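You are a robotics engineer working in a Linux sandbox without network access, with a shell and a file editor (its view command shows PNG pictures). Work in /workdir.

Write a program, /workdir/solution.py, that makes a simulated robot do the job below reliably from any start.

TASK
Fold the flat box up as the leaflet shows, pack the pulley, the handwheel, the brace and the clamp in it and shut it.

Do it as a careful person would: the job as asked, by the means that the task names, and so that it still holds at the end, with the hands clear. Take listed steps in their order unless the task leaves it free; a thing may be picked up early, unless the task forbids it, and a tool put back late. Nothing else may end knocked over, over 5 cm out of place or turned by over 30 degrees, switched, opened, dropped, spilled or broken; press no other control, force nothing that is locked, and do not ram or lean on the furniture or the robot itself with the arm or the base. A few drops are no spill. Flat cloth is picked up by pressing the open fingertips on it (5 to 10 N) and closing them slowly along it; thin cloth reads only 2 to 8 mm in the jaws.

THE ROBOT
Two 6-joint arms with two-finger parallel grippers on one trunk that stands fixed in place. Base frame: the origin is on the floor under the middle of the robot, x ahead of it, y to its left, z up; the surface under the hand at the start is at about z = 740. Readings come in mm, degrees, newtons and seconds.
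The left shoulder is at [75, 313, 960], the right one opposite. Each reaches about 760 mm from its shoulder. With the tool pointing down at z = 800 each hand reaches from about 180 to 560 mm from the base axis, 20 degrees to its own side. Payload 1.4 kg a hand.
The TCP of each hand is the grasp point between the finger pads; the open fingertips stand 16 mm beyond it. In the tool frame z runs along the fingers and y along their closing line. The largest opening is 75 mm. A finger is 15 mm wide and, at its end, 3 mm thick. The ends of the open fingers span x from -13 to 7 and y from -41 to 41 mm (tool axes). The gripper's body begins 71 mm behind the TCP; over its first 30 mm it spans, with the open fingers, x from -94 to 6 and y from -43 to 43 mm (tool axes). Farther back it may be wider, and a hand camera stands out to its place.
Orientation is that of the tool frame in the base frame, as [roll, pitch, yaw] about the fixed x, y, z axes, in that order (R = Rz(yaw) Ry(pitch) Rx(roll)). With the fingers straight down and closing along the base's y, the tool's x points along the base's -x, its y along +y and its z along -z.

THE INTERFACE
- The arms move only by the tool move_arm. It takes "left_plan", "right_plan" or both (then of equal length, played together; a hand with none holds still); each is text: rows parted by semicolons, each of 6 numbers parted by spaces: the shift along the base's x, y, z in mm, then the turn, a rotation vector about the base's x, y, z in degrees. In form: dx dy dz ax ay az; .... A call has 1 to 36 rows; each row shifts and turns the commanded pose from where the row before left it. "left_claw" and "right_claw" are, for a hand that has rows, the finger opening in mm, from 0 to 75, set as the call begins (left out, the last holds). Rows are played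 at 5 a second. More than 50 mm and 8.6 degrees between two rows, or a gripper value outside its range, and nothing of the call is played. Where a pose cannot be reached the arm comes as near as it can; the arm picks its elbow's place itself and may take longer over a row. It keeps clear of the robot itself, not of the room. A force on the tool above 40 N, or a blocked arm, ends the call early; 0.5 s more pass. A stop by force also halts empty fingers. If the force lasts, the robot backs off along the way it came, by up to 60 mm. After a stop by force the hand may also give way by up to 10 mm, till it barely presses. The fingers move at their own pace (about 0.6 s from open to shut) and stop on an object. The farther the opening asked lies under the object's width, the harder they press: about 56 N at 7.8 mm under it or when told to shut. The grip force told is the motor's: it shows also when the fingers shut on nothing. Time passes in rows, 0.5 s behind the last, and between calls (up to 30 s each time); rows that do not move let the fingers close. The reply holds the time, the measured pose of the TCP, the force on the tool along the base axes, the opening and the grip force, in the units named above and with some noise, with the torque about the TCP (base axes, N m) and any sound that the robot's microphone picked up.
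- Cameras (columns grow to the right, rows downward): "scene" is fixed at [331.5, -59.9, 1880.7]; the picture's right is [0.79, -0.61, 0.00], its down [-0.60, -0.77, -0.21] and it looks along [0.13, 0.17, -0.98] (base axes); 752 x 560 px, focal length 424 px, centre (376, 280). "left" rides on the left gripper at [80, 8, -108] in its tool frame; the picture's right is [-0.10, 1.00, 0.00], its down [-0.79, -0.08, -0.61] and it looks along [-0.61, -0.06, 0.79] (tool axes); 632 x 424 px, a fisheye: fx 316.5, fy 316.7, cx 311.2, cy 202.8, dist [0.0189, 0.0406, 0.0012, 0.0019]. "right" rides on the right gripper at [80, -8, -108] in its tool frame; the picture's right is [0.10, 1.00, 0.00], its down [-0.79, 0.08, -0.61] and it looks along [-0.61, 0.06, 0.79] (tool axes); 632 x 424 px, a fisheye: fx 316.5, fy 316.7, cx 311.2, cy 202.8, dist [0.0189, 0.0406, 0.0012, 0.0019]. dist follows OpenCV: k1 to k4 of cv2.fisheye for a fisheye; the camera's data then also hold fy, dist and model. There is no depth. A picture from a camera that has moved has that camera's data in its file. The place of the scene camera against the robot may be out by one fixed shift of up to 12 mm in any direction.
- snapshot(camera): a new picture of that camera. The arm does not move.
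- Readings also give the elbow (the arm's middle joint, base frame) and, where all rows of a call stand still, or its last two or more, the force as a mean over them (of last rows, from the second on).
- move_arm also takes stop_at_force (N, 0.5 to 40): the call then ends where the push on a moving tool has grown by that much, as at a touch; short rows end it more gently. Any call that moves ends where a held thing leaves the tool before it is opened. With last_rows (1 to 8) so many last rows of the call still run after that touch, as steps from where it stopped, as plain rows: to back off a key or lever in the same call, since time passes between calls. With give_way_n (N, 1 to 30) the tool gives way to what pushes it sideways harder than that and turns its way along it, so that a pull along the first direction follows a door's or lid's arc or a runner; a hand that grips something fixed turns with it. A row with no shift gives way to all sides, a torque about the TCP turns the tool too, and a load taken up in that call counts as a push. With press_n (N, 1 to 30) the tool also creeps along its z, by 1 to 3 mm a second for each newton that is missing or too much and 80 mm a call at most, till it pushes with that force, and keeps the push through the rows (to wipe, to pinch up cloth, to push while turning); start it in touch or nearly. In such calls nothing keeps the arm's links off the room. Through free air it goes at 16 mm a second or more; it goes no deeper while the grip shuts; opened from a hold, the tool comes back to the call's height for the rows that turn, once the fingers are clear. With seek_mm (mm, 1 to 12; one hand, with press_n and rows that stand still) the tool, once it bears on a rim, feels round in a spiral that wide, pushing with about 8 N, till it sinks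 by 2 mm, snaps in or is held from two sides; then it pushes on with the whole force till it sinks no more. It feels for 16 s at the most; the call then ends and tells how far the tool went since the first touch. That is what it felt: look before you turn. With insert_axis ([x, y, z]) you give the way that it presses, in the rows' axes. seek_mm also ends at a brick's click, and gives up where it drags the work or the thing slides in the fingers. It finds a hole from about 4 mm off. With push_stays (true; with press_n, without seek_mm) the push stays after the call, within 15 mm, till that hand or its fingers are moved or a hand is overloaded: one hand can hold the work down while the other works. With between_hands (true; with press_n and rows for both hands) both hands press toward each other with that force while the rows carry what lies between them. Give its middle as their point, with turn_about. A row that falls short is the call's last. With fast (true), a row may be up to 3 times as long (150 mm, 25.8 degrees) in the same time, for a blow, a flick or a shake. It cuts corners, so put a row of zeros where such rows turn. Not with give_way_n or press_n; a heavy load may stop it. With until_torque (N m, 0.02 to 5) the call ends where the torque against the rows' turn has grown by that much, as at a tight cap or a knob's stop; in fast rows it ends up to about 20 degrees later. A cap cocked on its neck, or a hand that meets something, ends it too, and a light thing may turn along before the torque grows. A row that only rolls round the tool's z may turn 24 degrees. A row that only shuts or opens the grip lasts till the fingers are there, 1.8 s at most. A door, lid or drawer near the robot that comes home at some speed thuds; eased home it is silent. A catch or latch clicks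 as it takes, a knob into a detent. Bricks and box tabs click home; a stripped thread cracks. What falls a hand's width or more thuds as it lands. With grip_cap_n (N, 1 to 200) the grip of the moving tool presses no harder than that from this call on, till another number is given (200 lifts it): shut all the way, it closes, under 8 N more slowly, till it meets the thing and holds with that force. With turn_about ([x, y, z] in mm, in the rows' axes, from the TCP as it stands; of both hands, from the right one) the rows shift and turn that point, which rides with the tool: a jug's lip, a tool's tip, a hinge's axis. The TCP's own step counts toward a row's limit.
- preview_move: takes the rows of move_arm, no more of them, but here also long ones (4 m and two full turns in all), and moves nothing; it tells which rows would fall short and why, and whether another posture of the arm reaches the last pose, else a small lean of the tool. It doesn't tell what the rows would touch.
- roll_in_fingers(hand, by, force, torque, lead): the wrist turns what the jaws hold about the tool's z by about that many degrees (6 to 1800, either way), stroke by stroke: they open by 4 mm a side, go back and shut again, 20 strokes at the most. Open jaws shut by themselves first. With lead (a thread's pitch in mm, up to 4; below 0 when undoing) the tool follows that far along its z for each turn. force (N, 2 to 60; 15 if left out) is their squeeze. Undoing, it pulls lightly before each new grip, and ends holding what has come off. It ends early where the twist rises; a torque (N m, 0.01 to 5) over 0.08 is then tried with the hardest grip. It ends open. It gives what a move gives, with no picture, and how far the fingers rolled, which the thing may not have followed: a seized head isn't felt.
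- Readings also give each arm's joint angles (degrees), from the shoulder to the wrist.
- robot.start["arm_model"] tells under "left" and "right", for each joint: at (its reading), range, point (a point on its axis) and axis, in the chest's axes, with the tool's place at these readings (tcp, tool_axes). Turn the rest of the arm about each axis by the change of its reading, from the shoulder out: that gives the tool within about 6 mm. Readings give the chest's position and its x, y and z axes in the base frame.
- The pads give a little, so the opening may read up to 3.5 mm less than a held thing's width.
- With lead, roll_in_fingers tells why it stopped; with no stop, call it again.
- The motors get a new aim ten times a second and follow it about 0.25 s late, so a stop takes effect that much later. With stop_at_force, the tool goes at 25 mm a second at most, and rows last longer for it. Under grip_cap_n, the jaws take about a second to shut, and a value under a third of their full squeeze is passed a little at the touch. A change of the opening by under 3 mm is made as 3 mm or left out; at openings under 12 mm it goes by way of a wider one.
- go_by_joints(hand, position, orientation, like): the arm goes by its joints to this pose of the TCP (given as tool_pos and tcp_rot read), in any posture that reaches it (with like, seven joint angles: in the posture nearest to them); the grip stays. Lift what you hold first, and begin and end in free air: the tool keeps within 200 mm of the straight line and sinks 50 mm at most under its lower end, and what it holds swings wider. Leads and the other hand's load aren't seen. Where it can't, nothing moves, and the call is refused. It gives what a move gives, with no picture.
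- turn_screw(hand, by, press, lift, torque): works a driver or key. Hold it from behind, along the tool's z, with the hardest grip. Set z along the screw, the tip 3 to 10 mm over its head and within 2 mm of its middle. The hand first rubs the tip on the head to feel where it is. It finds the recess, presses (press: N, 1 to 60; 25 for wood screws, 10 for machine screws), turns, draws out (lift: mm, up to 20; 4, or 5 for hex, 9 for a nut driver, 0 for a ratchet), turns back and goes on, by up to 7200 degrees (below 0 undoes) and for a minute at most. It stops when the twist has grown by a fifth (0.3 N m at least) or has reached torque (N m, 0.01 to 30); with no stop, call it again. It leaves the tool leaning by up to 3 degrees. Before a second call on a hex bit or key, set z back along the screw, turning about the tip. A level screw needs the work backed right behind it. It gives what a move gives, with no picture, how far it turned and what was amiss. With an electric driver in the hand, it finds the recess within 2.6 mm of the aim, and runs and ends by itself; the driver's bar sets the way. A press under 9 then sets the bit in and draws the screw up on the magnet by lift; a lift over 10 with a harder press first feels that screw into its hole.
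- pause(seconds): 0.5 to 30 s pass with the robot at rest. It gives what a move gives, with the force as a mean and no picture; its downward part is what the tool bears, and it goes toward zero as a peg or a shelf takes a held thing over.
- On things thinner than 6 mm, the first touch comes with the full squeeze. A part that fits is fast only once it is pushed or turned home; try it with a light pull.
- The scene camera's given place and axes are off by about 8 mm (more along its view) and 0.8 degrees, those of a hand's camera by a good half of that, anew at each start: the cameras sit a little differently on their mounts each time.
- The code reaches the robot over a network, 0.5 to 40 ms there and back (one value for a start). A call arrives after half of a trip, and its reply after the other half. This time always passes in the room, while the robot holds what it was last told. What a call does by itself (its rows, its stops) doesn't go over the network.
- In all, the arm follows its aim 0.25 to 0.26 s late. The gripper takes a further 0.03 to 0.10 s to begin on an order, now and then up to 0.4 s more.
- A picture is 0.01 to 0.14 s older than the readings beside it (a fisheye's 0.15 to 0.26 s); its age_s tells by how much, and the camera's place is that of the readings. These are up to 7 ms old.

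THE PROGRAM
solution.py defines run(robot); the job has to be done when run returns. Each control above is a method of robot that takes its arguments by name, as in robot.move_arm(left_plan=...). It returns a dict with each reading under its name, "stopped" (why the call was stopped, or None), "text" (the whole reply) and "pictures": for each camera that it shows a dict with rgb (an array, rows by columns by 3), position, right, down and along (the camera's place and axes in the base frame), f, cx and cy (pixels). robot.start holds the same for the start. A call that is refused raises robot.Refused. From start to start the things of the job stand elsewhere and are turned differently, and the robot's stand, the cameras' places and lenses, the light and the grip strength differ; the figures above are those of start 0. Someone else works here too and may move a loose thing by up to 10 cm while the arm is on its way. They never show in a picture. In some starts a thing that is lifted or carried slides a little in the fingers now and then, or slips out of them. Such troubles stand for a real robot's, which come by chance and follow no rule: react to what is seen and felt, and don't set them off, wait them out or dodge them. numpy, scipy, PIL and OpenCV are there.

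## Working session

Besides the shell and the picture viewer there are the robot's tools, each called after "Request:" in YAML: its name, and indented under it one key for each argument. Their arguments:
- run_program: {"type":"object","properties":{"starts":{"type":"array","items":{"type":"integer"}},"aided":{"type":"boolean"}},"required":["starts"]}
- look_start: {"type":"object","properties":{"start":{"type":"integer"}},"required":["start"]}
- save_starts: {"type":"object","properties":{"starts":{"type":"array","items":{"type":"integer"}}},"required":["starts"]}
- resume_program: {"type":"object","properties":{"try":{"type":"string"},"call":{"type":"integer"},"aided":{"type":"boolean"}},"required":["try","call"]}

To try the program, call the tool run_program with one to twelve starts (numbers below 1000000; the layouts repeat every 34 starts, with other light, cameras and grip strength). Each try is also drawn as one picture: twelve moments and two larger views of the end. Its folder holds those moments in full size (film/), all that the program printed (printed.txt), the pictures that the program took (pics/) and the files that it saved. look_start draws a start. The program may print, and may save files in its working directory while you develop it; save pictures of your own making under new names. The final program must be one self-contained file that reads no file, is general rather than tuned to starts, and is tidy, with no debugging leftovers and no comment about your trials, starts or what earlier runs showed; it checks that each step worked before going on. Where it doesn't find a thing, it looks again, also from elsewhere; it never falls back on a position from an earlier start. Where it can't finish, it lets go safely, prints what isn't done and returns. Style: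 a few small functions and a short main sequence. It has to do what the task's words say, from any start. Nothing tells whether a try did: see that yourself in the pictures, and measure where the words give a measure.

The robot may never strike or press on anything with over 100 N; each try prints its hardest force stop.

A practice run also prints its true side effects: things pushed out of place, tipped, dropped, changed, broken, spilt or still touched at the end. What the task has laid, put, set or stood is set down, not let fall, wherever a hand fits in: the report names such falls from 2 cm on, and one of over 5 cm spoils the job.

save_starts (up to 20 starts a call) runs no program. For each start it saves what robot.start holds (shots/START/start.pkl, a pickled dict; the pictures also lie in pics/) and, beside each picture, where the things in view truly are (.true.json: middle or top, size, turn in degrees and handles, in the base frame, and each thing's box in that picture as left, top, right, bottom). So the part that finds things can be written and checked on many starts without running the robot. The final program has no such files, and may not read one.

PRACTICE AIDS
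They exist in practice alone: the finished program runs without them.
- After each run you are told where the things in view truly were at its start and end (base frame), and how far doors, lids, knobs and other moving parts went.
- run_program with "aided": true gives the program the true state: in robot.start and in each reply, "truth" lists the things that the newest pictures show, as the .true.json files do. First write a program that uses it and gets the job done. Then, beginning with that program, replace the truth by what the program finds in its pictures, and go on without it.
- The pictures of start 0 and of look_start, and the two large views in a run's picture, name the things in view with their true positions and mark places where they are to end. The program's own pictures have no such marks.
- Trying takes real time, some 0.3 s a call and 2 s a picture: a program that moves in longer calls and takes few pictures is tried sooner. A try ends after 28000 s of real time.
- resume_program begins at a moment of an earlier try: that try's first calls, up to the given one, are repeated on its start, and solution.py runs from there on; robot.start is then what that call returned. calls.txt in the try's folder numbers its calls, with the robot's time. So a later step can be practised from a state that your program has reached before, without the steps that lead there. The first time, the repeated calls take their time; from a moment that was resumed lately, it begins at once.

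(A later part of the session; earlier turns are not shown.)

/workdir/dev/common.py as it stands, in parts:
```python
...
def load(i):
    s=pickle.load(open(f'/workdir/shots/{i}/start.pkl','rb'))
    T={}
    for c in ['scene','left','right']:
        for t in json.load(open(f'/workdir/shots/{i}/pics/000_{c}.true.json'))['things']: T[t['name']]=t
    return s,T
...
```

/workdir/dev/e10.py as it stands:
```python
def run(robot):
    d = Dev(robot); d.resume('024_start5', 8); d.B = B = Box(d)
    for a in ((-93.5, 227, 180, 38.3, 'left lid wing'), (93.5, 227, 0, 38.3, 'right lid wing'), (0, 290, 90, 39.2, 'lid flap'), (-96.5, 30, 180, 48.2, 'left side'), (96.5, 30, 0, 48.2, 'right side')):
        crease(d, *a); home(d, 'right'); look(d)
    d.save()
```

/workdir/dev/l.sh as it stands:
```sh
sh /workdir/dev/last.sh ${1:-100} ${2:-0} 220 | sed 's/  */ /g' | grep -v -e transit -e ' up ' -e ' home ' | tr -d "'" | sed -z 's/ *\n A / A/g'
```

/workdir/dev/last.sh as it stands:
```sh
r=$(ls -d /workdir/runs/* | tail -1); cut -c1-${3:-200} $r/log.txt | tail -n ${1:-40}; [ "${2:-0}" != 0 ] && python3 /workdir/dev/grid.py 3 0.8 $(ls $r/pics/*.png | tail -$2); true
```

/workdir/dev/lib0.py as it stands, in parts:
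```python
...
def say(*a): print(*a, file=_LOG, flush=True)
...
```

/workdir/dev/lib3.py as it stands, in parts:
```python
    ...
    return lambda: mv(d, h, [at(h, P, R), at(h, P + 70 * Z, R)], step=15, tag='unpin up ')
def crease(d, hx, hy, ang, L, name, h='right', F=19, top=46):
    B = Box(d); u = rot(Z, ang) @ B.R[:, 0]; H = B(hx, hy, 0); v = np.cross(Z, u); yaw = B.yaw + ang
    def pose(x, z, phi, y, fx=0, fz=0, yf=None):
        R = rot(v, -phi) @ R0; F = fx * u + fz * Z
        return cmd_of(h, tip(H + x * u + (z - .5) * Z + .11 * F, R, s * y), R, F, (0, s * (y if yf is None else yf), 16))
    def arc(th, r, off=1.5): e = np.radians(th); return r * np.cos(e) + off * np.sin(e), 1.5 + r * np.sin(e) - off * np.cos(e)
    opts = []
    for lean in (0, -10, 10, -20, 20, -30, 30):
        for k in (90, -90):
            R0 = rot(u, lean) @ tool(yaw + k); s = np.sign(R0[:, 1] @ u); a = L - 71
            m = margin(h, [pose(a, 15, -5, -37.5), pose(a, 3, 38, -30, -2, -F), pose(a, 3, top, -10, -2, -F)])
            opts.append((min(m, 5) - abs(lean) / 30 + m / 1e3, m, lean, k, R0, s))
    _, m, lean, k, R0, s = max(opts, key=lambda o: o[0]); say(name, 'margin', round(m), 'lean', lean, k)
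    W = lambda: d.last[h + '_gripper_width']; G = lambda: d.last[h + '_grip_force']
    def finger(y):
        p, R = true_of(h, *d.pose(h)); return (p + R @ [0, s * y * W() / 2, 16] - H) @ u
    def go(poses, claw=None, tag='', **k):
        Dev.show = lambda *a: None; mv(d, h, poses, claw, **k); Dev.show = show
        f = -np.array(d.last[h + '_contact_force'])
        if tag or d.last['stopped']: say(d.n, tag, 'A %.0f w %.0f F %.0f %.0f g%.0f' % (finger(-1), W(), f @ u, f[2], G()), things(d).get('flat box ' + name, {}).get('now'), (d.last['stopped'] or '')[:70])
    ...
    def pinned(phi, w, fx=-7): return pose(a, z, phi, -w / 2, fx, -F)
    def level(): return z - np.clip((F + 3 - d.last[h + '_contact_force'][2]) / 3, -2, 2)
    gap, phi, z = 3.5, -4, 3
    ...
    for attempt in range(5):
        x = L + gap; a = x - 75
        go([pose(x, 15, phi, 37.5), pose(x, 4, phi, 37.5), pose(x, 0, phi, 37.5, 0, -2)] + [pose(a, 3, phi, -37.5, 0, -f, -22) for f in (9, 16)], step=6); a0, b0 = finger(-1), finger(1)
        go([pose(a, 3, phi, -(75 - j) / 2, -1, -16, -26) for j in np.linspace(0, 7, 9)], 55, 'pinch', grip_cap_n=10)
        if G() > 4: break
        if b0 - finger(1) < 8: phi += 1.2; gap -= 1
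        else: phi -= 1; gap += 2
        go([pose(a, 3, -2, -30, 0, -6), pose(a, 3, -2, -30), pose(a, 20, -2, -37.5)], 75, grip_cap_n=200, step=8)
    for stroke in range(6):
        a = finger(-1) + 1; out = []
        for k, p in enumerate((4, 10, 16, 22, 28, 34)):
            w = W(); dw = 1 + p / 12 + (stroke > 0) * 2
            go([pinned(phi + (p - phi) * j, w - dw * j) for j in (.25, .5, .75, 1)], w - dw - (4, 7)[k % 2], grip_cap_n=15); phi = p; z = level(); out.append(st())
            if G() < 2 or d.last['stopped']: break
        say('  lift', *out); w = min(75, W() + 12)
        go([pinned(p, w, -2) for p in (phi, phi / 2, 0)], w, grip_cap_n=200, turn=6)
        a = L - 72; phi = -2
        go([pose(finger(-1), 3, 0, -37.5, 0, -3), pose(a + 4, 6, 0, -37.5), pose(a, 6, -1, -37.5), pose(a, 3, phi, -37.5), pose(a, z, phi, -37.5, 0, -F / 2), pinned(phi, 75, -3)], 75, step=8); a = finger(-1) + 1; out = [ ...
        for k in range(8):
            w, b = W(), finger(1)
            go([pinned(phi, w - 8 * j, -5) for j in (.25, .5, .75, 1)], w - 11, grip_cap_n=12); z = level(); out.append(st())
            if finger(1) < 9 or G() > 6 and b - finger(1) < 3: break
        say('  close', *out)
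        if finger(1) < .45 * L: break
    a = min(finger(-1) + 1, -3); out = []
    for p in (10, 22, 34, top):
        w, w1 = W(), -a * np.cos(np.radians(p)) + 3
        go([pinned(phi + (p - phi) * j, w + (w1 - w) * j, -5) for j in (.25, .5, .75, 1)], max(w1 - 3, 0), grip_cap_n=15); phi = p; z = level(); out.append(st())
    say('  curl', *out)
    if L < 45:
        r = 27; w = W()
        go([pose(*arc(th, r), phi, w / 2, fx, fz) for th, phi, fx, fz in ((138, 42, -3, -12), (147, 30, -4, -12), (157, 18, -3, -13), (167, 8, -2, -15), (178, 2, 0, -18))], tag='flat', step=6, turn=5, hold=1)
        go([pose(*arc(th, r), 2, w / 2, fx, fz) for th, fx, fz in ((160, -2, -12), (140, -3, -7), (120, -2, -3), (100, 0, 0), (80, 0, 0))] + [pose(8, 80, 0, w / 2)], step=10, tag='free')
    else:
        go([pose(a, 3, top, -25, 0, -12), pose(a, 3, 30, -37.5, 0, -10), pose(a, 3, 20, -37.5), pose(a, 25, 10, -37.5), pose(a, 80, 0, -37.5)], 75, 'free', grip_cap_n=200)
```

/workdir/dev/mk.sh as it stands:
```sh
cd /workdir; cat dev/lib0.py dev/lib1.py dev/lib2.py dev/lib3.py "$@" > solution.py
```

```bash
cd /workdir; sh dev/l.sh 200
```

```text
left lid wing margin 25 lean 0 -90
11 pinch A -20 w 58 F -4 -16 g11 0.8 
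 lift -25/58/9/18/10 -26/57/13/21/19 -25/55/12/21/28 -22/51/10/20/35 -19/43/0/18/14
 close -34/74/0/24/14 -35/66/10/22/16 -36/65/9/23/17
 lift -37/64/11/23/28 -37/62/10/22/38 -36/59/10/22/49 -32/48/4/15/51 -30/38/3/18/49 -32/36/13/18/54
 close -36/75/0/28/20 -37/63/0/28/20 -37/53/0/27/20 -37/44/16/24/21
 curl -38/42/9/24/36 -34/35/7/14/48 -35/35/14/19/60 -34/34/10/18/74
36 flat A -44 w 27 F -2 -20 g9 35.1 
37 free A -69 w 26 F 1 1 g0 33.2 stopped in row 4 (right hand): the held thing left the tool; the comma
 box [ 337. -116.] 170.0 tilt 0
right lid wing margin 10 lean 0 -90
42 pinch A -32 w 59 F -2 1 g0 0.2 
43 A -40 w 75 F -1 2 g0 0.2 stopped in row 3 (right hand): the arm was blocked (arm near the robot
45 pinch A -32 w 59 F -1 -1 g0 0.2 
46 A -40 w 75 F -0 1 g0 0.2 stopped in row 2 (right hand): the arm was blocked (arm near the robot
48 pinch A -34 w 62 F 0 0 g0 0.2 
51 pinch A -31 w 57 F -2 0 g0 0.2 
54 pinch A -42 w 54 F 1 -13 g1 -1.6 
 lift -75/68/0/10/-2
58 A -61 w 75 F -1 -0 g0 -1.4 stopped in row 4 (right hand): the arm was blocked (arm near the robot
59 A -60 w 69 F -1 -10 g0 -2.2 stopped in row 3 (right hand): the force on the tool passed its limit 
 close -61/75/0/0/-1 -60/69/0/10/-2
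 curl -60/58/0/30/-1 -60/54/0/21/-1 -61/50/0/21/-1 -61/41/0/24/-1
64 flat A -63 w 42 F -1 -17 g0 -1.2 
65 free A -33 w 42 F 1 2 g0 -1.2 
 box [ 339. -121.] 170.0 tilt 0
lid flap margin 51 lean 0 90
70 pinch A -23 w 64 F -4 -16 g9 0.7 
 lift -25/63/14/18/10 -25/62/9/18/20 -25/61/11/24/30 -25/59/9/25/39 -21/53/7/15/46 -18/44/7/16/48
 close -33/75/0/31/21 -31/65/3/28/21 -31/61/10/23/22 -31/61/9/24/23
 lift -31/60/11/23/32 -30/56/11/21/43 -29/53/10/21/53 -25/45/7/16/61 -23/37/8/19/61 -24/33/16/21/64
 close -33/75/0/32/28 -33/67/8/29/28 -32/58/0/25/28 -31/46/0/21/28 -31/43/12/24/32 -31/42/12/20/32
 curl -31/40/10/24/48 -28/34/7/17/62 -26/30/12/20/74 -28/29/10/22/88
99 flat A -39 w 20 F -1 -1 g2 95.7 stopped in row 6 (right hand): the held thing left the tool; the comma
100 free A -22 w 20 F 1 1 g0 47.6 
 box [343. -73.] 171.0 tilt 0
left side margin 25 lean 0 90
105 pinch A -5 w 56 F -2 -20 g3 0.2 
108 pinch A -11 w 59 F -4 -22 g10 0.5 
 lift -15/58/10/22/6 -16/58/15/25/13 -16/57/12/26/21 -15/56/11/26/28 -13/53/9/22/35 -8/44/0/18/14
 close -19/75/0/21/14 -15/64/4/22/14 -15/55/0/20/14 -16/53/14/20/15 -16/52/15/22/15
 lift -17/52/13/23/21 -18/52/10/22/28 -17/50/13/24/35 -16/49/9/21/43 -13/44/14/21/45 -13/44/13/21/51
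 close -21/75/0/22/19 -17/64/5/22/19 -18/55/0/21/19 -17/51/12/22/21 -18/51/12/22/22
 lift -18/50/9/23/27 -19/50/13/23/34 -17/48/10/22/42 -14/43/9/20/47 -13/42/13/22/54 -13/42/11/23/60
 close -21/75/0/21/26 -17/66/6/22/26 -18/56/0/22/26 -18/49/14/22/27 -19/49/12/23/28
148 A -7 w 39 F -1 -3 g3 53.5 stopped in row 4 (right hand): the force on the tool passed its limit 
 lift -20/48/9/22/34 -19/46/9/24/41 -17/44/10/23/49 -7/39/3/3/54
 close -28/74/0/24/27 -28/63/0/23/27 -28/54/0/23/27 -30/51/14/24/29 -30/51/13/22/30
 curl -29/43/4/20/46 -32/38/10/21/58 -32/37/12/22/71 -32/36/10/23/84
159 free A -38 w 74 F 5 0 g0 39.9 
 box [314. -75.] 173.0 tilt 0
right side margin 26 lean 0 -90
164 pinch A -22 w 66 F -1 -0 g0 0.3 
165 A -31 w 75 F 1 1 g0 0.3 stopped in row 2 (right hand): the arm was blocked (hand on the robot
167 pinch A -20 w 57 F -0 -0 g0 0.3 
168 A -32 w 75 F 0 1 g0 0.3 stopped in row 2 (right hand): the arm was blocked (hand on the robot
170 pinch A -25 w 63 F 1 -1 g0 0.3 
171 A -34 w 75 F 0 1 g0 0.3 stopped in row 2 (right hand): the arm was blocked (hand on the robot
173 pinch A -23 w 57 F 0 0 g0 0.3 
174 A -36 w 75 F 1 1 g0 0.3 stopped in row 2 (right hand): the arm was blocked (hand on the robot
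176 pinch A -25 w 57 F 0 -1 g0 0.3 
177 A -38 w 75 F 2 2 g0 0.3 stopped in row 2 (right hand): the arm was blocked (hand on the robot
 lift -35/70/0/3/0
183 A -41 w 47 F -1 -2 g0 -2.1 stopped in row 4 (right hand): the force on the tool passed its limit 
 close -41/74/0/7/0 -34/65/0/1/0 -29/56/0/2/0 -41/47/0/2/-2
184 A -38 w 41 F -2 -6 g0 -1.5 stopped in row 3 (right hand): the force on the tool passed its limit 
185 A -30 w 38 F -2 -3 g0 -1.5 stopped in row 3 (right hand): the force on the tool passed its limit 
 curl -38/41/0/6/-2 -30/38/0/3/-2 -31/33/0/32/-2 -32/28/0/22/-2
188 free A -48 w 75 F 1 0 g0 -1.5 
 box [318. -78.] 173.0 tilt 0
```

```bash
cd /workdir; python3 - <<'E'
s=open('dev/lib3.py').read()
i=s.index('    for stroke in range(6):'); j=s.index('    if L < 45:\n        r = 27')
s=s[:i]+'''    a = finger(-1) + 1
    def step(p, dw, claw, cap, fx, n=4):
        nonlocal phi, z
        w = W(); go([pinned(phi + (p - phi) * j, w - dw * j, fx) for j in np.linspace(0, 1, n + 1)[1:]], np.clip(w - claw, 0, 75), grip_cap_n=cap); phi = p; z = level(); out.append(st())
    for stroke in range(6):
        out = []
        for k, p in enumerate((6, 14, 22, 30, 38) if stroke else (4, 10, 16)):
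            if stroke: step(p, 1 + stroke + k / 2, (9, 12)[k % 2], 9, -3)
            else: step(p, 1, (5, 8)[k % 2], 15, -7)
            if G() < 2 or d.last['stopped']: break
        step(phi - 6, -10, -10, 30, -2, 2)
        step(-2, W() - 75, W() - 75, 30, -1, 2 + int(phi / 6)); say('  lift', *out); out = []
        for k in range(8):
            b = finger(1); step(phi, 7, (10, 13)[k % 2], 10 if stroke > 1 else 9, -3)
            if finger(1) < 9 or G() > 5 and (b - finger(1) < 3 or stroke < 2): break
        say('  close', *out)
        if finger(1) < .4 * L: break
    out = []
    for p in (10, 22, 34, top): step(p, max(W() - 3 + a * np.cos(np.radians(p)), 0) if p > 10 else 3, 9, 13, -4, 5)
    say('  curl', *out)
'''+s[j:]
s=s.replace('F=19, top','F=21, top').replace("r = 27; w = W()","r = 27; w = W() + 8").replace("(178, 2, 0, -18))], tag","(178, 2, 0, -18))], w, grip_cap_n=200, tag")
open('dev/lib3.py','w').write(s)
E
sh dev/mk.sh dev/e10.py
```

```text
(no output)
```

Request:
resume_program:
  try: "024_start5"
  call: 8
  aided: true

```text
start 5: the program ran to its end; ended at 342 s after 198 calls; force stops 10, the hardest at 59 N; side effects: none; picture: runs/042_start5/film.png
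truly, at the start (base frame, mm): flat box middle [483.0, -30.0, 741.0], turned 174.0 degrees; pulley middle [395.0, 237.0, 753.0], turned 27.0 degrees; flat box inside top [483.0, -31.0, 743.0], turned 174.0 degrees; handwheel middle [465.0, 272.0, 753.0], turned 37.0 degrees; brace middle [360.0, 306.0, 753.0], turned 19.0 degrees; clamp middle [429.0, 342.0, 753.0], turned 52.0 degrees; order tray middle [412.0, 289.0, 745.0], turned 27.0 degrees; flat box right side middle [363.0, -16.0, 741.0], turned to 0.0 degrees (shut 90.0, open 0.0); flat box right back ear middle [351.0, -123.0, 741.0], turned to 0.0 degrees (shut 90.0, open 0.0); flat box right front ear middle [375.0, 93.0, 741.0], turned to -0.0 degrees (shut 90.0, open 0.0); flat box right lid wing middle [349.0, -230.0, 741.0], turned to 0.0 degrees (shut 90.0, open 0.0); flat box inner wall middle [501.0, 132.0, 741.0], turned to 0.0 degrees (shut 90.0, open 0.0); flat box back wall middle [471.0, -137.0, 741.0], turned to -0.0 degrees (shut 90.0, open 0.0); flat box wall top middle [498.0, 105.0, 741.0], turned to -0.0 degrees (shut 90.0, open 0.0); flat box front wall middle [495.0, 78.0, 741.0], turned to -0.0 degrees (shut 90.0, open 0.0); flat box lid middle [459.0, -240.0, 741.0], turned to 0.0 degrees (shut 90.0, open 0.0)
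truly, at the end (base frame, mm): flat box middle [408.0, -92.0, 741.0], turned 177.0 degrees; pulley middle [395.0, 237.0, 753.0], turned 27.0 degrees; flat box inside top [408.0, -93.0, 743.0], turned 177.0 degrees; handwheel middle [465.0, 272.0, 753.0], turned 37.0 degrees; brace middle [360.0, 306.0, 753.0], turned 19.0 degrees; clamp middle [429.0, 342.0, 753.0], turned 52.0 degrees; flat box lid flap middle [394.0, -390.0, 759.0], turned to 64.6 degrees (shut 90.0, open 0.0); flat box right lid wing middle [288.0, -300.0, 742.0], turned to 1.0 degrees (shut 90.0, open 0.0); folded teal t-shirt middle [461.0, -641.0, 771.0], turned -89.0 degrees; folded teal t-shirt middle [470.0, -637.0, 750.0], turned -91.0 degrees; flat box lid middle [398.0, -303.0, 742.0], turned to -0.3 degrees (shut 90.0, open 0.0); order tray middle [412.0, 289.0, 745.0], turned 27.0 degrees; flat box right back ear middle [297.0, -194.0, 763.0], turned to 0.3 degrees (shut 90.0, open 0.0); flat box left lid wing middle [497.0, -310.0, 759.0], turned to 67.1 degrees (shut 90.0, open 0.0); flat box back wall middle [403.0, -200.0, 742.0], turned to 0.2 degrees (shut 90.0, open 0.0); flat box left back ear middle [510.0, -204.0, 763.0], turned to 0.2 degrees (shut 90.0, open 0.0)
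truly, parts that move: flat box right side turns from 90 (shut) to 0 (open) degrees: 0 at the start, 0 to 121.5 on the way, 65.4 at the end; flat box right back ear turns from 90 (shut) to 0 (open) degrees: 0 at the start, 0 to 0.4 on the way, 0.3 at the end; flat box right front ear turns from 90 (shut) to 0 (open) degrees: -0 at the start, -0 to 0.3 on the way, 0.2 at the end; flat box right lid wing turns from 90 (shut) to 0 (open) degrees: 0 at the start, 0 to 1.2 on the way, 1 at the end; flat box inner wall turns from 90 (shut) to 0 (open) degrees: 0 at the start, 0 to 0 on the way, -0 at the end; flat box back wall turns from 90 (shut) to 0 (open) degrees: -0 at the start, -0.2 to 0.3 on the way, 0.2 at the end; flat box wall top turns from 90 (shut) to 0 (open) degrees: -0 at the start, -0 to -0 on the way, -0 at the end; flat box front wall turns from 90 (shut) to 0 (open) degrees: -0 at the start, -0 to 0.5 on the way, 0.3 at the end
```

```bash
cd /workdir; sh dev/l.sh 200
```

```text
left lid wing margin 25 lean 0 -90
11 pinch A -21 w 59 F -4 -16 g11 0.6 
 lift -26/58/9/20/9 -27/58/13/22/19 -27/56/14/24/28 -22/66/0/23/8 -20/75/0/24/8
 close -20/66/0/23/8 -21/58/6/24/8
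 lift -22/57/10/24/22 -23/55/9/24/34 -23/53/9/24/46 -22/50/7/24/58 -21/46/5/20/69 -22/55/0/23/32 -17/75/0/26/32
 close -19/66/0/24/32 -19/53/0/26/32 -19/49/8/25/36
 lift -19/40/4/23/60 -21/30/0/25/84 -19/40/2/23/64 -16/74/0/26/40
 close -18/65/0/22/40 -18/53/0/24/40 -18/44/1/25/47 -18/32/1/23/66 -19/23/1/24/80
 curl -21/17/9/23/102 -21/15/8/22/116 -17/6/0/14/125 -19/2/13/17/137
42 flat A -51 w 11 F 4 -15 g1 81.3 
43 free A -2 w 10 F 3 1 g0 67.2 
 box [ 379. -125.] 174.0 tilt 0
right lid wing margin 23 lean 0 90
48 pinch A -24 w 62 F -5 -16 g8 1.2 
 lift -51/57/0/3/0 -45/68/2/6/0 -43/75/0/10/0
 close -43/67/0/22/0 -43/60/11/24/0
55 A -45 w 62 F -3 -15 g0 0.5 stopped in row 1 (right hand): the force on the tool passed its limit 
56 A -46 w 75 F -5 -20 g0 0.6 stopped in row 2 (right hand): the force on the tool passed its limit 
 lift -41/52/0/27/0 -45/62/0/15/0 -46/75/0/20/1
57 A -49 w 68 F -6 -18 g0 0.6 stopped in row 3 (right hand): the force on the tool passed its limit 
58 A -49 w 64 F -5 -27 g13 0.9 stopped in row 2 (right hand): the force on the tool passed its limit 
 close -49/68/0/18/1 -49/64/13/27/1
59 A -49 w 64 F -10 -21 g12 0.9 stopped in row 2 (right hand): the force on the tool passed its limit 
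60 A -49 w 63 F -5 -20 g9 0.9 stopped in row 2 (right hand): the force on the tool passed its limit 
61 A -49 w 62 F -4 -16 g0 0.9 stopped in row 2 (right hand): the force on the tool passed its limit 
62 A -48 w 55 F 1 -10 g0 1.2 stopped in row 2 (right hand): the force on the tool passed its limit 
 curl -49/64/12/21/1 -49/63/9/20/1 -49/62/0/16/1 -48/55/0/10/1
63 flat A -46 w 63 F 2 -14 g0 1.2 stopped in row 5 (right hand): the force on the tool passed its limit 
64 free A -56 w 63 F 1 3 g0 1.2 
 box [ 393. -118.] 180.0 tilt 0
lid flap margin 42 lean 0 90
69 pinch A -24 w 66 F -1 -22 g6 0.6 
 lift -27/65/14/24/9 -27/64/10/26/19 -27/63/11/25/30 -25/73/0/24/8 -22/73/0/23/8
 close -22/67/5/24/8
 lift -22/64/7/25/22 -21/60/9/24/35 -19/55/8/21/47 -16/48/6/20/57 -13/40/6/18/61 -13/49/0/22/29 -13/74/0/30/29
 close -13/64/0/29/29 -13/50/0/26/29 -13/41/3/25/30 -11/37/13/24/32
 lift -11/37/8/23/42 -9/34/9/22/51 -9/30/18/21/63 -9/29/11/21/72 -11/28/10/21/82 -13/37/0/21/59 -13/74/0/30/39
 close -13/64/0/29/39 -13/50/0/27/39 -13/40/0/26/39 -12/27/0/24/52 -13/18/0/22/67
 curl -13/9/0/20/92 -14/3/8/20/114 -16/3/14/22/124 -20/4/15/26/131
103 flat A -39 w 12 F -1 -19 g0 78.0 
104 free A -5 w 12 F 1 2 g0 64.6 
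 box [391. -96.] -180.0 tilt 0
left side margin 14 lean 0 -90
109 pinch A -12 w 60 F -3 -18 g7 0.5 
 lift -17/60/15/21/8 -18/59/12/25/16 -18/58/14/24/24 -15/68/0/24/6 -11/75/0/23/6
 close -11/66/0/23/6 -11/59/13/22/8
 lift -13/58/10/22/18 -12/55/8/25/22 -9/49/8/21/29 -7/46/7/21/35 -6/44/11/18/43 -7/53/0/24/17 -4/74/0/29/12
 close -4/64/0/26/12 -4/52/0/25/12 -6/45/13/24/13
 lift -6/45/12/26/21 -7/45/13/22/29 -7/44/12/20/38 -7/44/12/21/46 -7/44/10/19/54 -8/53/0/22/23 -5/75/0/29/19
 close -5/65/0/28/19 -5/52/0/24/19 -6/44/8/25/20 -7/44/9/24/20
 lift -8/44/7/27/28 -8/44/6/22/37 -7/43/13/22/45 -8/43/11/20/54 -8/43/10/20/62 -9/52/0/22/28 -6/74/0/29/25
 close -7/65/0/27/25 -7/53/0/26/25 -7/44/4/25/26 -7/42/14/24/27
 lift -8/41/8/26/36 -8/41/8/24/44 -8/41/7/22/53 -9/41/5/22/61 -9/40/9/19/70 -10/49/0/22/34 -7/75/0/28/34
160 A -4 w 20 F -6 -7 g2 64.5 stopped in row 4 (right hand): the held thing left the tool; the comma
161 A -5 w 6 F -4 -12 g3 81.7 stopped in row 4 (right hand): the held thing left the tool; the comma
 close -7/66/0/27/34 -7/53/0/26/34 -8/43/0/25/34 -8/31/3/24/50 -4/20/2/7/64 -5/6/3/12/82
 curl -13/3/15/34/99 -13/3/17/35/110 -14/8/16/25/116 -15/14/15/24/119
166 free A -17 w 75 F 8 0 g0 64.6 
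 box [388. -91.] 179.0 tilt 0
right side margin 9 lean 0 -90
171 pinch A -16 w 63 F -8 -29 g8 0.6 
 lift -16/63/15/32/10 -18/62/12/31/18 -18/61/16/32/27 -17/71/0/25/8 -16/75/1/15/8
 close -16/64/0/22/8 -16/62/12/28/9
 lift -17/62/8/26/19 -17/60/9/29/30 -17/58/6/26/42 -17/56/8/26/53 -16/53/6/28/63 -15/62/0/23/29 -14/75/0/12/29
 close -14/66/0/16/29 -14/58/11/23/29
192 A -2 w 39 F -3 -5 g2 63.0 stopped in row 4 (right hand): the force on the tool passed its limit 
 lift -13/54/14/27/35 -12/50/9/28/47 -11/46/7/26/57 -9/42/6/25/66 -2/39/2/5/63 -14/48/0/17/33 -13/74/0/21/33
 close -13/64/0/22/33 -12/52/0/26/33 -13/41/0/25/33 -13/28/1/21/53 -13/18/0/28/66
 curl -14/9/0/20/89 -15/3/9/22/107 -17/4/16/25/117 -24/9/15/28/122
204 free A -20 w 75 F 2 0 g0 65.4 
 box [408. -92.] 177.0 tilt 0
```

```bash
cd /workdir; python3 - <<'E'
import pickle,numpy as np
L=pickle.load(open('runs/042_start5/log.pkl','rb'))
for t,r,n,c in L:
    if n in (48,49,50,55) : print(n,r['text'][:420].replace('\n',' | ')); print(r['right_joint angles'], r['right_tool_pos'], r['right_contact_force'])
E
ls runs/042_start5/film
```

```text
48 time_s: 90.6 | left_tool_pos: [250.3, 499.9, 940.1] | left_tcp_rot: [179.7, 0.2, -150.0] | left_contact_force: [-0.3, 0.3, -0.3] | left_torque: [-0.05, 0.01, 0.01] | left_gripper_width: 74.9 | left_grip_force: 0.0 | left_joint angles: [-44.1, 10.5, 0.0, 102.2, 67.1, 90.2, -14.1] | left_elbow: [108.9, 347.1, 1220.0] | right_tool_pos: [250.9, -339.1, 754.7] | right_tcp_rot: [-179.7, -0.4, 86.0] | right_contact_force: [-5.1, -1.9, 16.3] | righ
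[-24.1, 14.4, 0.0, 150.6, 15.5, 89.7, 69.9] [250.9, -339.1, 754.7] [-5.1, -1.9, 16.3]
49 time_s: 91.9 | left_tool_pos: [250.3, 499.9, 940.1] | left_tcp_rot: [179.7, 0.2, -150.0] | left_contact_force: [-0.8, -0.5, -0.5] | left_torque: [0.03, 0.02, 0.0] | left_gripper_width: 74.9 | left_grip_force: 0.0 | left_joint angles: [-44.1, 10.5, 0.0, 102.2, 67.1, 90.2, -14.1] | left_elbow: [108.9, 347.1, 1220.0] | right_tool_pos: [278.8, -352.5, 756.3] | right_tcp_rot: [-179.0, 2.5, 84.9] | right_contact_force: [-2.3, 0.2, 2.8] | right_to
[-22.3, 17.8, 0.0, 143.5, 18.8, 92.7, 72.8] [278.8, -352.5, 756.3] [-2.3, 0.2, 2.8]
50 time_s: 92.8 | left_tool_pos: [250.4, 499.9, 940.1] | left_tcp_rot: [179.7, 0.2, -150.1] | left_contact_force: [0.2, 0.9, 0.0] | left_torque: [0.0, 0.01, 0.0] | left_gripper_width: 74.9 | left_grip_force: 0.0 | left_joint angles: [-44.1, 10.5, 0.0, 102.2, 67.1, 90.2, -14.1] | left_elbow: [108.9, 347.1, 1220.0] | right_tool_pos: [266.2, -350.6, 751.5] | right_tcp_rot: [177.1, 2.2, 84.2] | right_contact_force: [3.4, -0.4, 6.5] | right_torque:
[-24.2, 15.0, 0.0, 150.4, 11.1, 91.1, 71.6] [266.2, -350.6, 751.5] [3.4, -0.4, 6.5]
55 time_s: 99.5 | left_tool_pos: [250.3, 499.9, 940.1] | left_tcp_rot: [179.7, 0.2, -150.0] | left_contact_force: [-0.1, 0.7, -0.6] | left_torque: [0.02, 0.02, 0.01] | left_gripper_width: 74.9 | left_grip_force: 0.0 | left_joint angles: [-44.1, 10.5, 0.0, 102.2, 67.1, 90.2, -14.1] | left_elbow: [108.9, 347.1, 1220.0] | right_tool_pos: [272.1, -350.5, 758.2] | right_tcp_rot: [-175.3, 1.2, 84.9] | right_contact_force: [-3.2, -3.6, 15.0] | right_
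[-22.5, 19.2, 0.0, 141.2, 23.7, 92.5, 72.7] [272.1, -350.5, 758.2] [-3.2, -3.6, 15.0]
00_17s.png
01_38s.png
02_54s.png
03_81s.png
04_99s.png
05_116s.png
06_147s.png
07_177s.png
08_213s.png
09_265s.png
10_294s.png
11_342s.png
```

```bash
cd /workdir; python3 - <<'E'
s=open('dev/lib3.py').read()
s=s.replace("    a = finger(-1) + 1\n    def step","    a = finger(-1) + 1\n    go([pose(a, 3, phi + 1, -W() / 2, -1, -F - 4), pose(a, 3, phi + 2, -W() / 2, -3, -F - 2)]); phi += 2\n    def step")
s=s.replace("else: step(p, 1, (5, 8)[k % 2], 15, -7)","else: step(p, 1, (5, 8)[k % 2], 15 if k else 13, -6 if k else -4)")
s=s.replace("if finger(1) < 9 or G()","if finger(1) < 14 or G()")
i=s.index("    out = []\n    for p in (10, 22, 34, top)")
s=s[:i]+'''    r = L - 12; b = finger(1); w = W()
    go([pose(b, 3, -2, w / 2, 0, -8), pose(b, 3, -2, w / 2), pose(b + 2, 12, -4, w / 2), pose(*arc(80, r, w / 2 - 8), -8, w / 2 - 4)], w + 6, 'unpin', grip_cap_n=30, step=8)
    go([pose(*arc(80, r, 0), -8, 0)] * 1, 8, 'grip', hold=2, step=3); go([pose(*arc(80, r, 0), -8, 0)], 0, 'grip', hold=3, grip_cap_n=200)
    go([pose(*arc(th, r, 0), th - 90, 0, 0, -3 - (th - 85) / 10) for th in np.linspace(85, 90 + top, 6)], tag='turn', turn=5, hold=1)
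    if L < 45:
        go([pose(*arc(90 + top, r, 0), top, 0, -4, -10)], step=5)
        go([pose(*arc(137, r), 42, 12, -4, -11)], 24, 'open', hold=1)
        go([pose(*arc(th, r), phi, 12, fx, fz) for th, phi, fx, fz in ((145, 30, -4, -12), (155, 18, -3, -13), (167, 8, -2, -15), (178, 2, 0, -20))], tag='flat', step=6, turn=5, hold=2)
        go([pose(*arc(th, r), 2, 12, fx, fz) for th, fx, fz in ((160, -2, -12), (140, -3, -7), (120, -2, -3), (100, 0, 0), (80, 0, 0))] + [pose(8, 80, 0, 12)], step=10, tag='free')
    else:
        go([pose(*arc(th, r, 0), th - 90, 0, 0, -2) for th in np.linspace(80 + top, 78, 5)], turn=7)
        go([pose(*arc(78, r, 0), -12, 0)] * 2, 30); go([pose(*arc(78, 85, 0), -8, 0)], tag='free')
'''
s=s.replace("pose(a, 3, top, -10, -2, -F)])","pose(*arc(90 + top, L - 12), top, 0, 0, -8), pose(*arc(78, 85), -10, 0)])")
open('dev/lib3.py','w').write(s)
E
sh dev/mk.sh dev/e10.py
```

```text
(no output)
```

Request:
resume_program:
  try: "024_start5"
  call: 8
  aided: true

```text
start 5: the program ran to its end; ended at 495 s after 296 calls; force stops 1, the hardest at 40 N; side effects: none; picture: runs/043_start5/film.png
truly, at the start (base frame, mm): flat box middle [483.0, -30.0, 741.0], turned 174.0 degrees; pulley middle [395.0, 237.0, 753.0], turned 27.0 degrees; flat box inside top [483.0, -31.0, 743.0], turned 174.0 degrees; handwheel middle [465.0, 272.0, 753.0], turned 37.0 degrees; brace middle [360.0, 306.0, 753.0], turned 19.0 degrees; clamp middle [429.0, 342.0, 753.0], turned 52.0 degrees; order tray middle [412.0, 289.0, 745.0], turned 27.0 degrees; flat box right side middle [363.0, -16.0, 741.0], turned to 0.0 degrees (shut 90.0, open 0.0); flat box right back ear middle [351.0, -123.0, 741.0], turned to 0.0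 degrees (shut 90.0, open 0.0); flat box right front ear middle [375.0, 93.0, 741.0], turned to -0.0 degrees (shut 90.0, open 0.0); flat box right lid wing middle [349.0, -230.0, 741.0], turned to 0.0 degrees (shut 90.0, open 0.0); flat box inner wall middle [501.0, 132.0, 741.0], turned to 0.0 degrees (shut 90.0, open 0.0); flat box back wall middle [471.0, -137.0, 741.0], turned to -0.0 degrees (shut 90.0, open 0.0); flat box wall top middle [498.0, 105.0, 741.0], turned to -0.0 degrees (shut 90.0, open 0.0); flat box front wall middle [495.0, 78.0, 741.0], turned to -0.0 degrees (shut 90.0, open 0.0); flat box lid middle [459.0, -240.0, 741.0], turned to 0.0 degrees (shut 90.0, open 0.0)
truly, at the end (base frame, mm): flat box middle [408.0, -82.0, 741.0], turned 170.0 degrees; pulley middle [395.0, 237.0, 753.0], turned 27.0 degrees; flat box inside top [408.0, -84.0, 743.0], turned 170.0 degrees; handwheel middle [465.0, 272.0, 753.0], turned 37.0 degrees; brace middle [360.0, 306.0, 753.0], turned 19.0 degrees; clamp middle [429.0, 342.0, 753.0], turned 52.0 degrees; flat box lid flap middle [353.0, -386.0, 748.0], turned to 19.3 degrees (shut 90.0, open 0.0); flat box right lid wing middle [263.0, -274.0, 749.0], turned to 25.0 degrees (shut 90.0, open 0.0); folded teal t-shirt middle [461.0, -641.0, 771.0], turned -89.0 degrees; folded teal t-shirt middle [470.0, -637.0, 750.0], turned -91.0 degrees; flat box lid middle [371.0, -290.0, 742.0], turned to -0.0 degrees (shut 90.0, open 0.0); order tray middle [412.0, 289.0, 745.0], turned 27.0 degrees; flat box left lid wing middle [478.0, -313.0, 748.0], turned to 21.1 degrees (shut 90.0, open 0.0); flat box right back ear middle [275.0, -168.0, 756.0], turned to 0.9 degrees (shut 90.0, open 0.0); flat box back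 wall middle [389.0, -189.0, 742.0], turned to 0.0 degrees (shut 90.0, open 0.0); flat box left back ear middle [493.0, -207.0, 764.0], turned to 0.3 degrees (shut 90.0, open 0.0)
truly, parts that move: flat box right side turns from 90 (shut) to 0 (open) degrees: 0 at the start, 0 to 76.2 on the way, 37.3 at the end; flat box right back ear turns from 90 (shut) to 0 (open) degrees: 0 at the start, 0 to 1.1 on the way, 0.9 at the end; flat box right front ear turns from 90 (shut) to 0 (open) degrees: -0 at the start, -0 to 0.1 on the way, 0.1 at the end; flat box right lid wing turns from 90 (shut) to 0 (open) degrees: 0 at the start, 0 to 70.2 on the way, 25 at the end; flat box inner wall turns from 90 (shut) to 0 (open) degrees: 0 at the start, 0 to 0 on the way, -0 at the end; flat box back wall turns from 90 (shut) to 0 (open) degrees: -0 at the start, -0.3 to 1.2 on the way, 0 at the end; flat box wall top turns from 90 (shut) to 0 (open) degrees: -0 at the start, -0 to -0 on the way, -0 at the end; flat box front wall turns from 90 (shut) to 0 (open) degrees: -0 at the start, -0 to 0.3 on the way, 0.3 at the end
```

```bash
cd /workdir; sh dev/l.sh 200 | grep -v '^ close'
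```

```text
left lid wing margin 7 lean 0 90
11 pinch A -22 w 61 F -4 -16 g10 0.4 
 lift -26/60/16/20/10 -28/59/12/23/20 -28/58/14/24/29 -24/68/0/23/9 -22/75/0/22/9
23 A -6 w 36 F 2 -3 g0 17.3 stopped in row 4 (right hand): the force on the tool passed its limit 
 lift -23/58/12/25/22 -22/52/10/22/33 -17/43/3/17/38 -6/36/0/3/17 -17/45/0/28/17 -15/74/0/30/14
 lift -16/37/11/26/22 -15/37/11/22/30 -16/37/10/19/39 -16/36/8/16/47 -18/36/6/18/55 -19/45/0/24/24 -17/75/0/30/21
 lift -18/37/6/26/28 -17/36/12/21/37 -18/36/11/21/45 -18/36/10/18/54 -20/35/7/17/62 -20/44/0/22/28 -19/75/0/28/25
 lift -19/35/13/25/36 -20/35/11/22/44 -20/34/10/22/53 -20/34/8/19/61 -23/32/11/18/71 -25/41/0/26/34 -21/75/0/28/34
64 A -17 w 27 F -5 -7 g2 47.0 stopped in row 4 (right hand): the held thing left the tool; the comma
65 unpin A -20 w 33 F 6 -2 g0 34.4 
66 grip A -3 w 8 F 6 -1 g0 33.1 
67 grip A 0 w 0 F -2 1 g45 33.1 
68 turn A -36 w 0 F 0 -4 g44 33.1 
70 open A -41 w 23 F 0 -14 g0 33.1 
71 flat A -50 w 24 F 0 -25 g3 6.7 
72 free A -21 w 24 F 2 1 g0 20.6 
 box [ 371. -120.] 169.0 tilt 0
right lid wing margin 17 lean 0 -90
77 pinch A -20 w 57 F 2 1 g0 0.4 
80 pinch A -25 w 63 F 1 -6 g7 1.3 
 lift -24/62/15/27/10 -26/61/10/28/21 -26/60/12/24/30 -24/70/0/26/9 -23/75/0/21/9
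95 A -20 w 75 F -1 -4 g0 32.7 stopped in row 7 (right hand): the arm was blocked (hand on something 
 lift -22/61/7/26/21 -23/59/12/28/34 -24/56/5/25/47 -23/53/7/25/59 -22/48/5/23/70 -21/57/0/23/33 -20/75/0/4/33
100 unpin A -16 w 37 F 2 2 g0 34.4 
101 grip A 3 w 7 F 2 1 g0 34.3 
102 grip A 7 w 0 F 1 1 g42 34.3 
103 turn A -31 w 0 F -0 -7 g42 34.3 
105 open A -33 w 23 F 1 -12 g0 34.3 
106 flat A -39 w 24 F -2 -31 g3 10.9 
107 free A -14 w 24 F -1 3 g0 24.6 
 box [ 384. -122.] 171.0 tilt 0
lid flap margin 33 lean 0 90
112 pinch A -20 w 55 F -1 -27 g0 -0.3 
115 pinch A -27 w 60 F -1 -27 g7 -0.1 
 lift -28/53/0/30/0 -26/63/0/27/-0 -33/74/0/31/-0
 lift -24/45/0/21/0 -25/54/0/25/0 -26/75/0/25/0
 lift -28/54/0/23/1 -27/63/0/25/1 -26/75/0/23/1
 lift -28/63/5/24/15 -28/52/0/21/1 -28/61/0/24/2 -26/74/0/27/2
 lift -28/63/6/23/16 -27/59/6/22/30 -24/53/7/17/41 -21/46/8/12/50 -22/42/6/20/57 -21/51/0/22/24 -20/74/0/33/24
 lift -19/41/10/20/37 -19/37/8/19/46 -20/35/8/19/53 -20/34/6/21/62 -21/32/11/22/71 -22/41/0/23/34 -21/74/0/32/34
160 unpin A -27 w 40 F 2 2 g0 34.4 
161 grip A -8 w 9 F 0 2 g0 34.2 
162 grip A -3 w 0 F 1 -1 g43 30.3 
163 turn A -37 w 0 F -1 -3 g43 29.9 
165 open A -41 w 23 F -5 -11 g0 29.9 
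166 flat A -45 w 24 F -3 -30 g0 5.5 
167 free A -25 w 24 F 0 1 g0 18.9 
 box [385. -63.] 172.0 tilt 0
left side margin 6 lean 10 -90
172 pinch A -17 w 61 F -2 -25 g6 0.2 
 lift -20/60/15/27/9 -21/60/11/25/17 -21/58/12/24/25 -19/68/0/25/6 -16/75/0/26/6
 lift -13/54/13/24/18 -11/52/10/23/21 -12/48/0/21/8 -11/57/0/24/8 -9/75/0/27/8
 lift -5/46/12/22/21 -6/45/10/20/29 -6/45/8/19/37 -8/45/6/16/45 -9/44/10/17/53 -10/53/0/21/23 -9/75/0/31/19
 lift -9/44/11/25/28 -9/44/11/23/36 -10/44/9/21/44 -10/43/8/21/53 -11/43/6/19/61 -12/52/0/24/28 -10/75/0/27/24
 lift -11/43/10/24/33 -11/43/8/22/41 -11/42/6/20/50 -11/42/11/20/59 -12/41/7/18/67 -13/50/0/22/32 -11/75/0/26/31
 lift -11/40/8/24/41 -11/40/5/21/49 -11/38/19/20/59 -12/38/11/20/67 -13/38/9/17/76 -13/47/0/23/37 -13/75/0/28/37
234 unpin A -14 w 23 F 6 -0 g1 45.5 
235 grip A -2 w 3 F 0 -2 g7 72.6 stopped in row 4 (right hand): the held thing left the tool; the comma
236 grip A 2 w 2 F 0 1 g57 73.6 
237 turn A -44 w 2 F -1 -3 g58 130.2 
240 free A 3 w 30 F -9 1 g0 67.0 
 box [389. -79.] 171.0 tilt 0
right side margin 5 lean -10 -90
245 pinch A -20 w 67 F -5 -15 g11 2.3 
 lift -21/67/8/20/12 -22/66/14/26/20 -22/64/13/24/29 -20/74/0/26/9 -19/74/0/22/9
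 lift -18/63/16/26/21 -16/59/11/25/33 -14/55/9/21/44 -13/52/7/24/52 -10/44/7/18/52 -9/53/0/22/25 -4/74/0/34/17
 lift -10/44/13/23/27 -10/44/12/19/35 -11/44/11/18/43 -12/44/9/21/50 -12/43/8/22/59 -11/52/0/22/27 -7/74/0/33/22
 lift -12/42/11/19/33 -12/42/9/21/41 -13/42/7/20/50 -13/42/6/22/58 -13/41/9/23/66 -12/50/0/22/32 -10/74/0/30/30
 lift -13/40/9/23/41 -13/39/7/22/50 -14/38/4/22/59 -14/38/7/22/68 -15/37/5/22/76 -13/47/0/22/46 -11/74/0/29/37
296 unpin A -14 w 33 F 3 2 g0 37.3 
297 grip A 2 w 9 F -0 -0 g0 37.3 
298 grip A 6 w 0 F 0 -0 g44 37.3 
299 turn A -42 w 0 F -3 -1 g45 37.3 
302 free A 3 w 30 F -2 1 g0 37.3 
 box [408. -82.] 170.0 tilt 0
```

```bash
cd /workdir; python3 - <<'E'
s=open('dev/lib3.py').read()
i=s.index("    def step("); j=s.index("    r = L - 12; b = finger(1)")
s=s[:i]+'''    def step(p, dw, claw, cap, fx, n=4, f=F):
        nonlocal phi
        w = W(); k = {} if cap is None else {'grip_cap_n': cap}
        go([pose(a, z, phi + (p - phi) * j, -(w - dw * j) / 2, fx, -f) for j in np.linspace(0, 1, n + 1)[1:]], claw if claw is None else np.clip(claw, 0, 75), **k); phi = p; out.append(st())
    out = []
    for k, p in enumerate((4, 10, 16)):
        step(p, 1, W() - (5, 7)[k % 2], 14 if k else 12, -6 if k else -4); z = level()
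    for stroke in range(4):
        step(phi - 8, -8, W() + 8, 20, -2, 3, F - 4)
        step(-2, W() - min(75, 9 - a + L), 9 - a + L, 20, -1, 2 + int(phi / 6), F - 8); say('  lift', *out); out = []
        for k in range(9):
            b = finger(1); step(phi, 6, 10 if k == 0 else None, 6 if k == 0 else None, -3, 5, F - 3)
            if finger(1) < 12 or G() > 2 and b - finger(1) < 2.5: break
        say('  close', *out); out = []
        if finger(1) < .45 * L: break
        for p in (10, 22, 32, 40):
            step(p, 2 + p / 8, None, None, -3, 6, F + 2)
            if d.last['stopped']: break
'''+s[j:]
s=s.replace("(F + 3 - d.last","(F + 4 - d.last")
open('dev/lib3.py','w').write(s)
E
sh dev/mk.sh dev/e10.py
```

```text
(no output)
```

Request:
resume_program:
  try: "024_start5"
  call: 8
  aided: true

```text
start 5: the program ran to its end; ended at 430 s after 239 calls; force stops 38, the hardest at 65 N; side effects: none; picture: runs/044_start5/film.png
truly, at the start (base frame, mm): flat box middle [483.0, -30.0, 741.0], turned 174.0 degrees; pulley middle [395.0, 237.0, 753.0], turned 27.0 degrees; flat box inside top [483.0, -31.0, 743.0], turned 174.0 degrees; handwheel middle [465.0, 272.0, 753.0], turned 37.0 degrees; brace middle [360.0, 306.0, 753.0], turned 19.0 degrees; clamp middle [429.0, 342.0, 753.0], turned 52.0 degrees; order tray middle [412.0, 289.0, 745.0], turned 27.0 degrees; flat box right side middle [363.0, -16.0, 741.0], turned to 0.0 degrees (shut 90.0, open 0.0); flat box right back ear middle [351.0, -123.0, 741.0], turned to 0.0 degrees (shut 90.0, open 0.0); flat box right front ear middle [375.0, 93.0, 741.0], turned to -0.0 degrees (shut 90.0, open 0.0); flat box right lid wing middle [349.0, -230.0, 741.0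], turned to 0.0 degrees (shut 90.0, open 0.0); flat box inner wall middle [501.0, 132.0, 741.0], turned to 0.0 degrees (shut 90.0, open 0.0); flat box back wall middle [471.0, -137.0, 741.0], turned to -0.0 degrees (shut 90.0, open 0.0); flat box wall top middle [498.0, 105.0, 741.0], turned to -0.0 degrees (shut 90.0, open 0.0); flat box front wall middle [495.0, 78.0, 741.0], turned to -0.0 degrees (shut 90.0, open 0.0); flat box lid middle [459.0, -240.0, 741.0], turned to 0.0 degrees (shut 90.0, open 0.0)
truly, at the end (base frame, mm): flat box middle [359.0, -64.0, 741.0], turned -173.0 degrees; pulley middle [395.0, 237.0, 753.0], turned 27.0 degrees; flat box inside top [359.0, -66.0, 743.0], turned -173.0 degrees; handwheel middle [465.0, 272.0, 753.0], turned 37.0 degrees; brace middle [360.0, 306.0, 753.0], turned 19.0 degrees; clamp middle [429.0, 342.0, 753.0], turned 52.0 degrees; flat box lid flap middle [398.0, -370.0, 748.0], turned to 20.1 degrees (shut 90.0, open 0.0); flat box right lid wing middle [277.0, -291.0, 746.0], turned to 14.1 degrees (shut 90.0, open 0.0); folded teal t-shirt middle [461.0, -641.0, 771.0], turned -89.0 degrees; folded teal t-shirt middle [470.0, -637.0, 750.0], turned -91.0 degrees; order tray middle [412.0, 289.0, 745.0], turned 27.0 degrees; flat box lid middle [386.0, -274.0, 741.0], turned to -0.0 degrees (shut 90.0, open 0.0); flat box right back ear middle [253.0, -186.0, 742.0], turned to 0.9 degrees (shut 90.0, open 0.0); flat box left lid wing middle [495.0, -263.0, 747.0], turned to 18.5 degrees (shut 90.0, open 0.0); flat box back wall middle [373.0, -172.0, 741.0], turned to 0.0 degrees (shut 90.0, open 0.0); fan carrier middle [636.0, 639.0, 764.0], turned 0.0 degrees
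truly, parts that move: flat box right side turns from 90 (shut) to 0 (open) degrees: 0 at the start, 0 to 1.5 on the way, 1.2 at the end; flat box right back ear turns from 90 (shut) to 0 (open) degrees: 0 at the start, 0 to 1 on the way, 0.9 at the end; flat box right front ear turns from 90 (shut) to 0 (open) degrees: -0 at the start, -0 to 0.1 on the way, 0.1 at the end; flat box right lid wing turns from 90 (shut) to 0 (open) degrees: 0 at the start, 0 to 81.5 on the way, 14.1 at the end; flat box inner wall turns from 90 (shut) to 0 (open) degrees: 0 at the start, 0 to 0 on the way, -0 at the end; flat box back wall turns from 90 (shut) to 0 (open) degrees: -0 at the start, -0.3 to 0.3 on the way, 0 at the end; flat box wall top turns from 90 (shut) to 0 (open) degrees: -0 at the start, -0.1 to -0 on the way, -0.1 at the end; flat box front wall turns from 90 (shut) to 0 (open) degrees: -0 at the start, -0 to 0.6 on the way, 0.2 at the end
```

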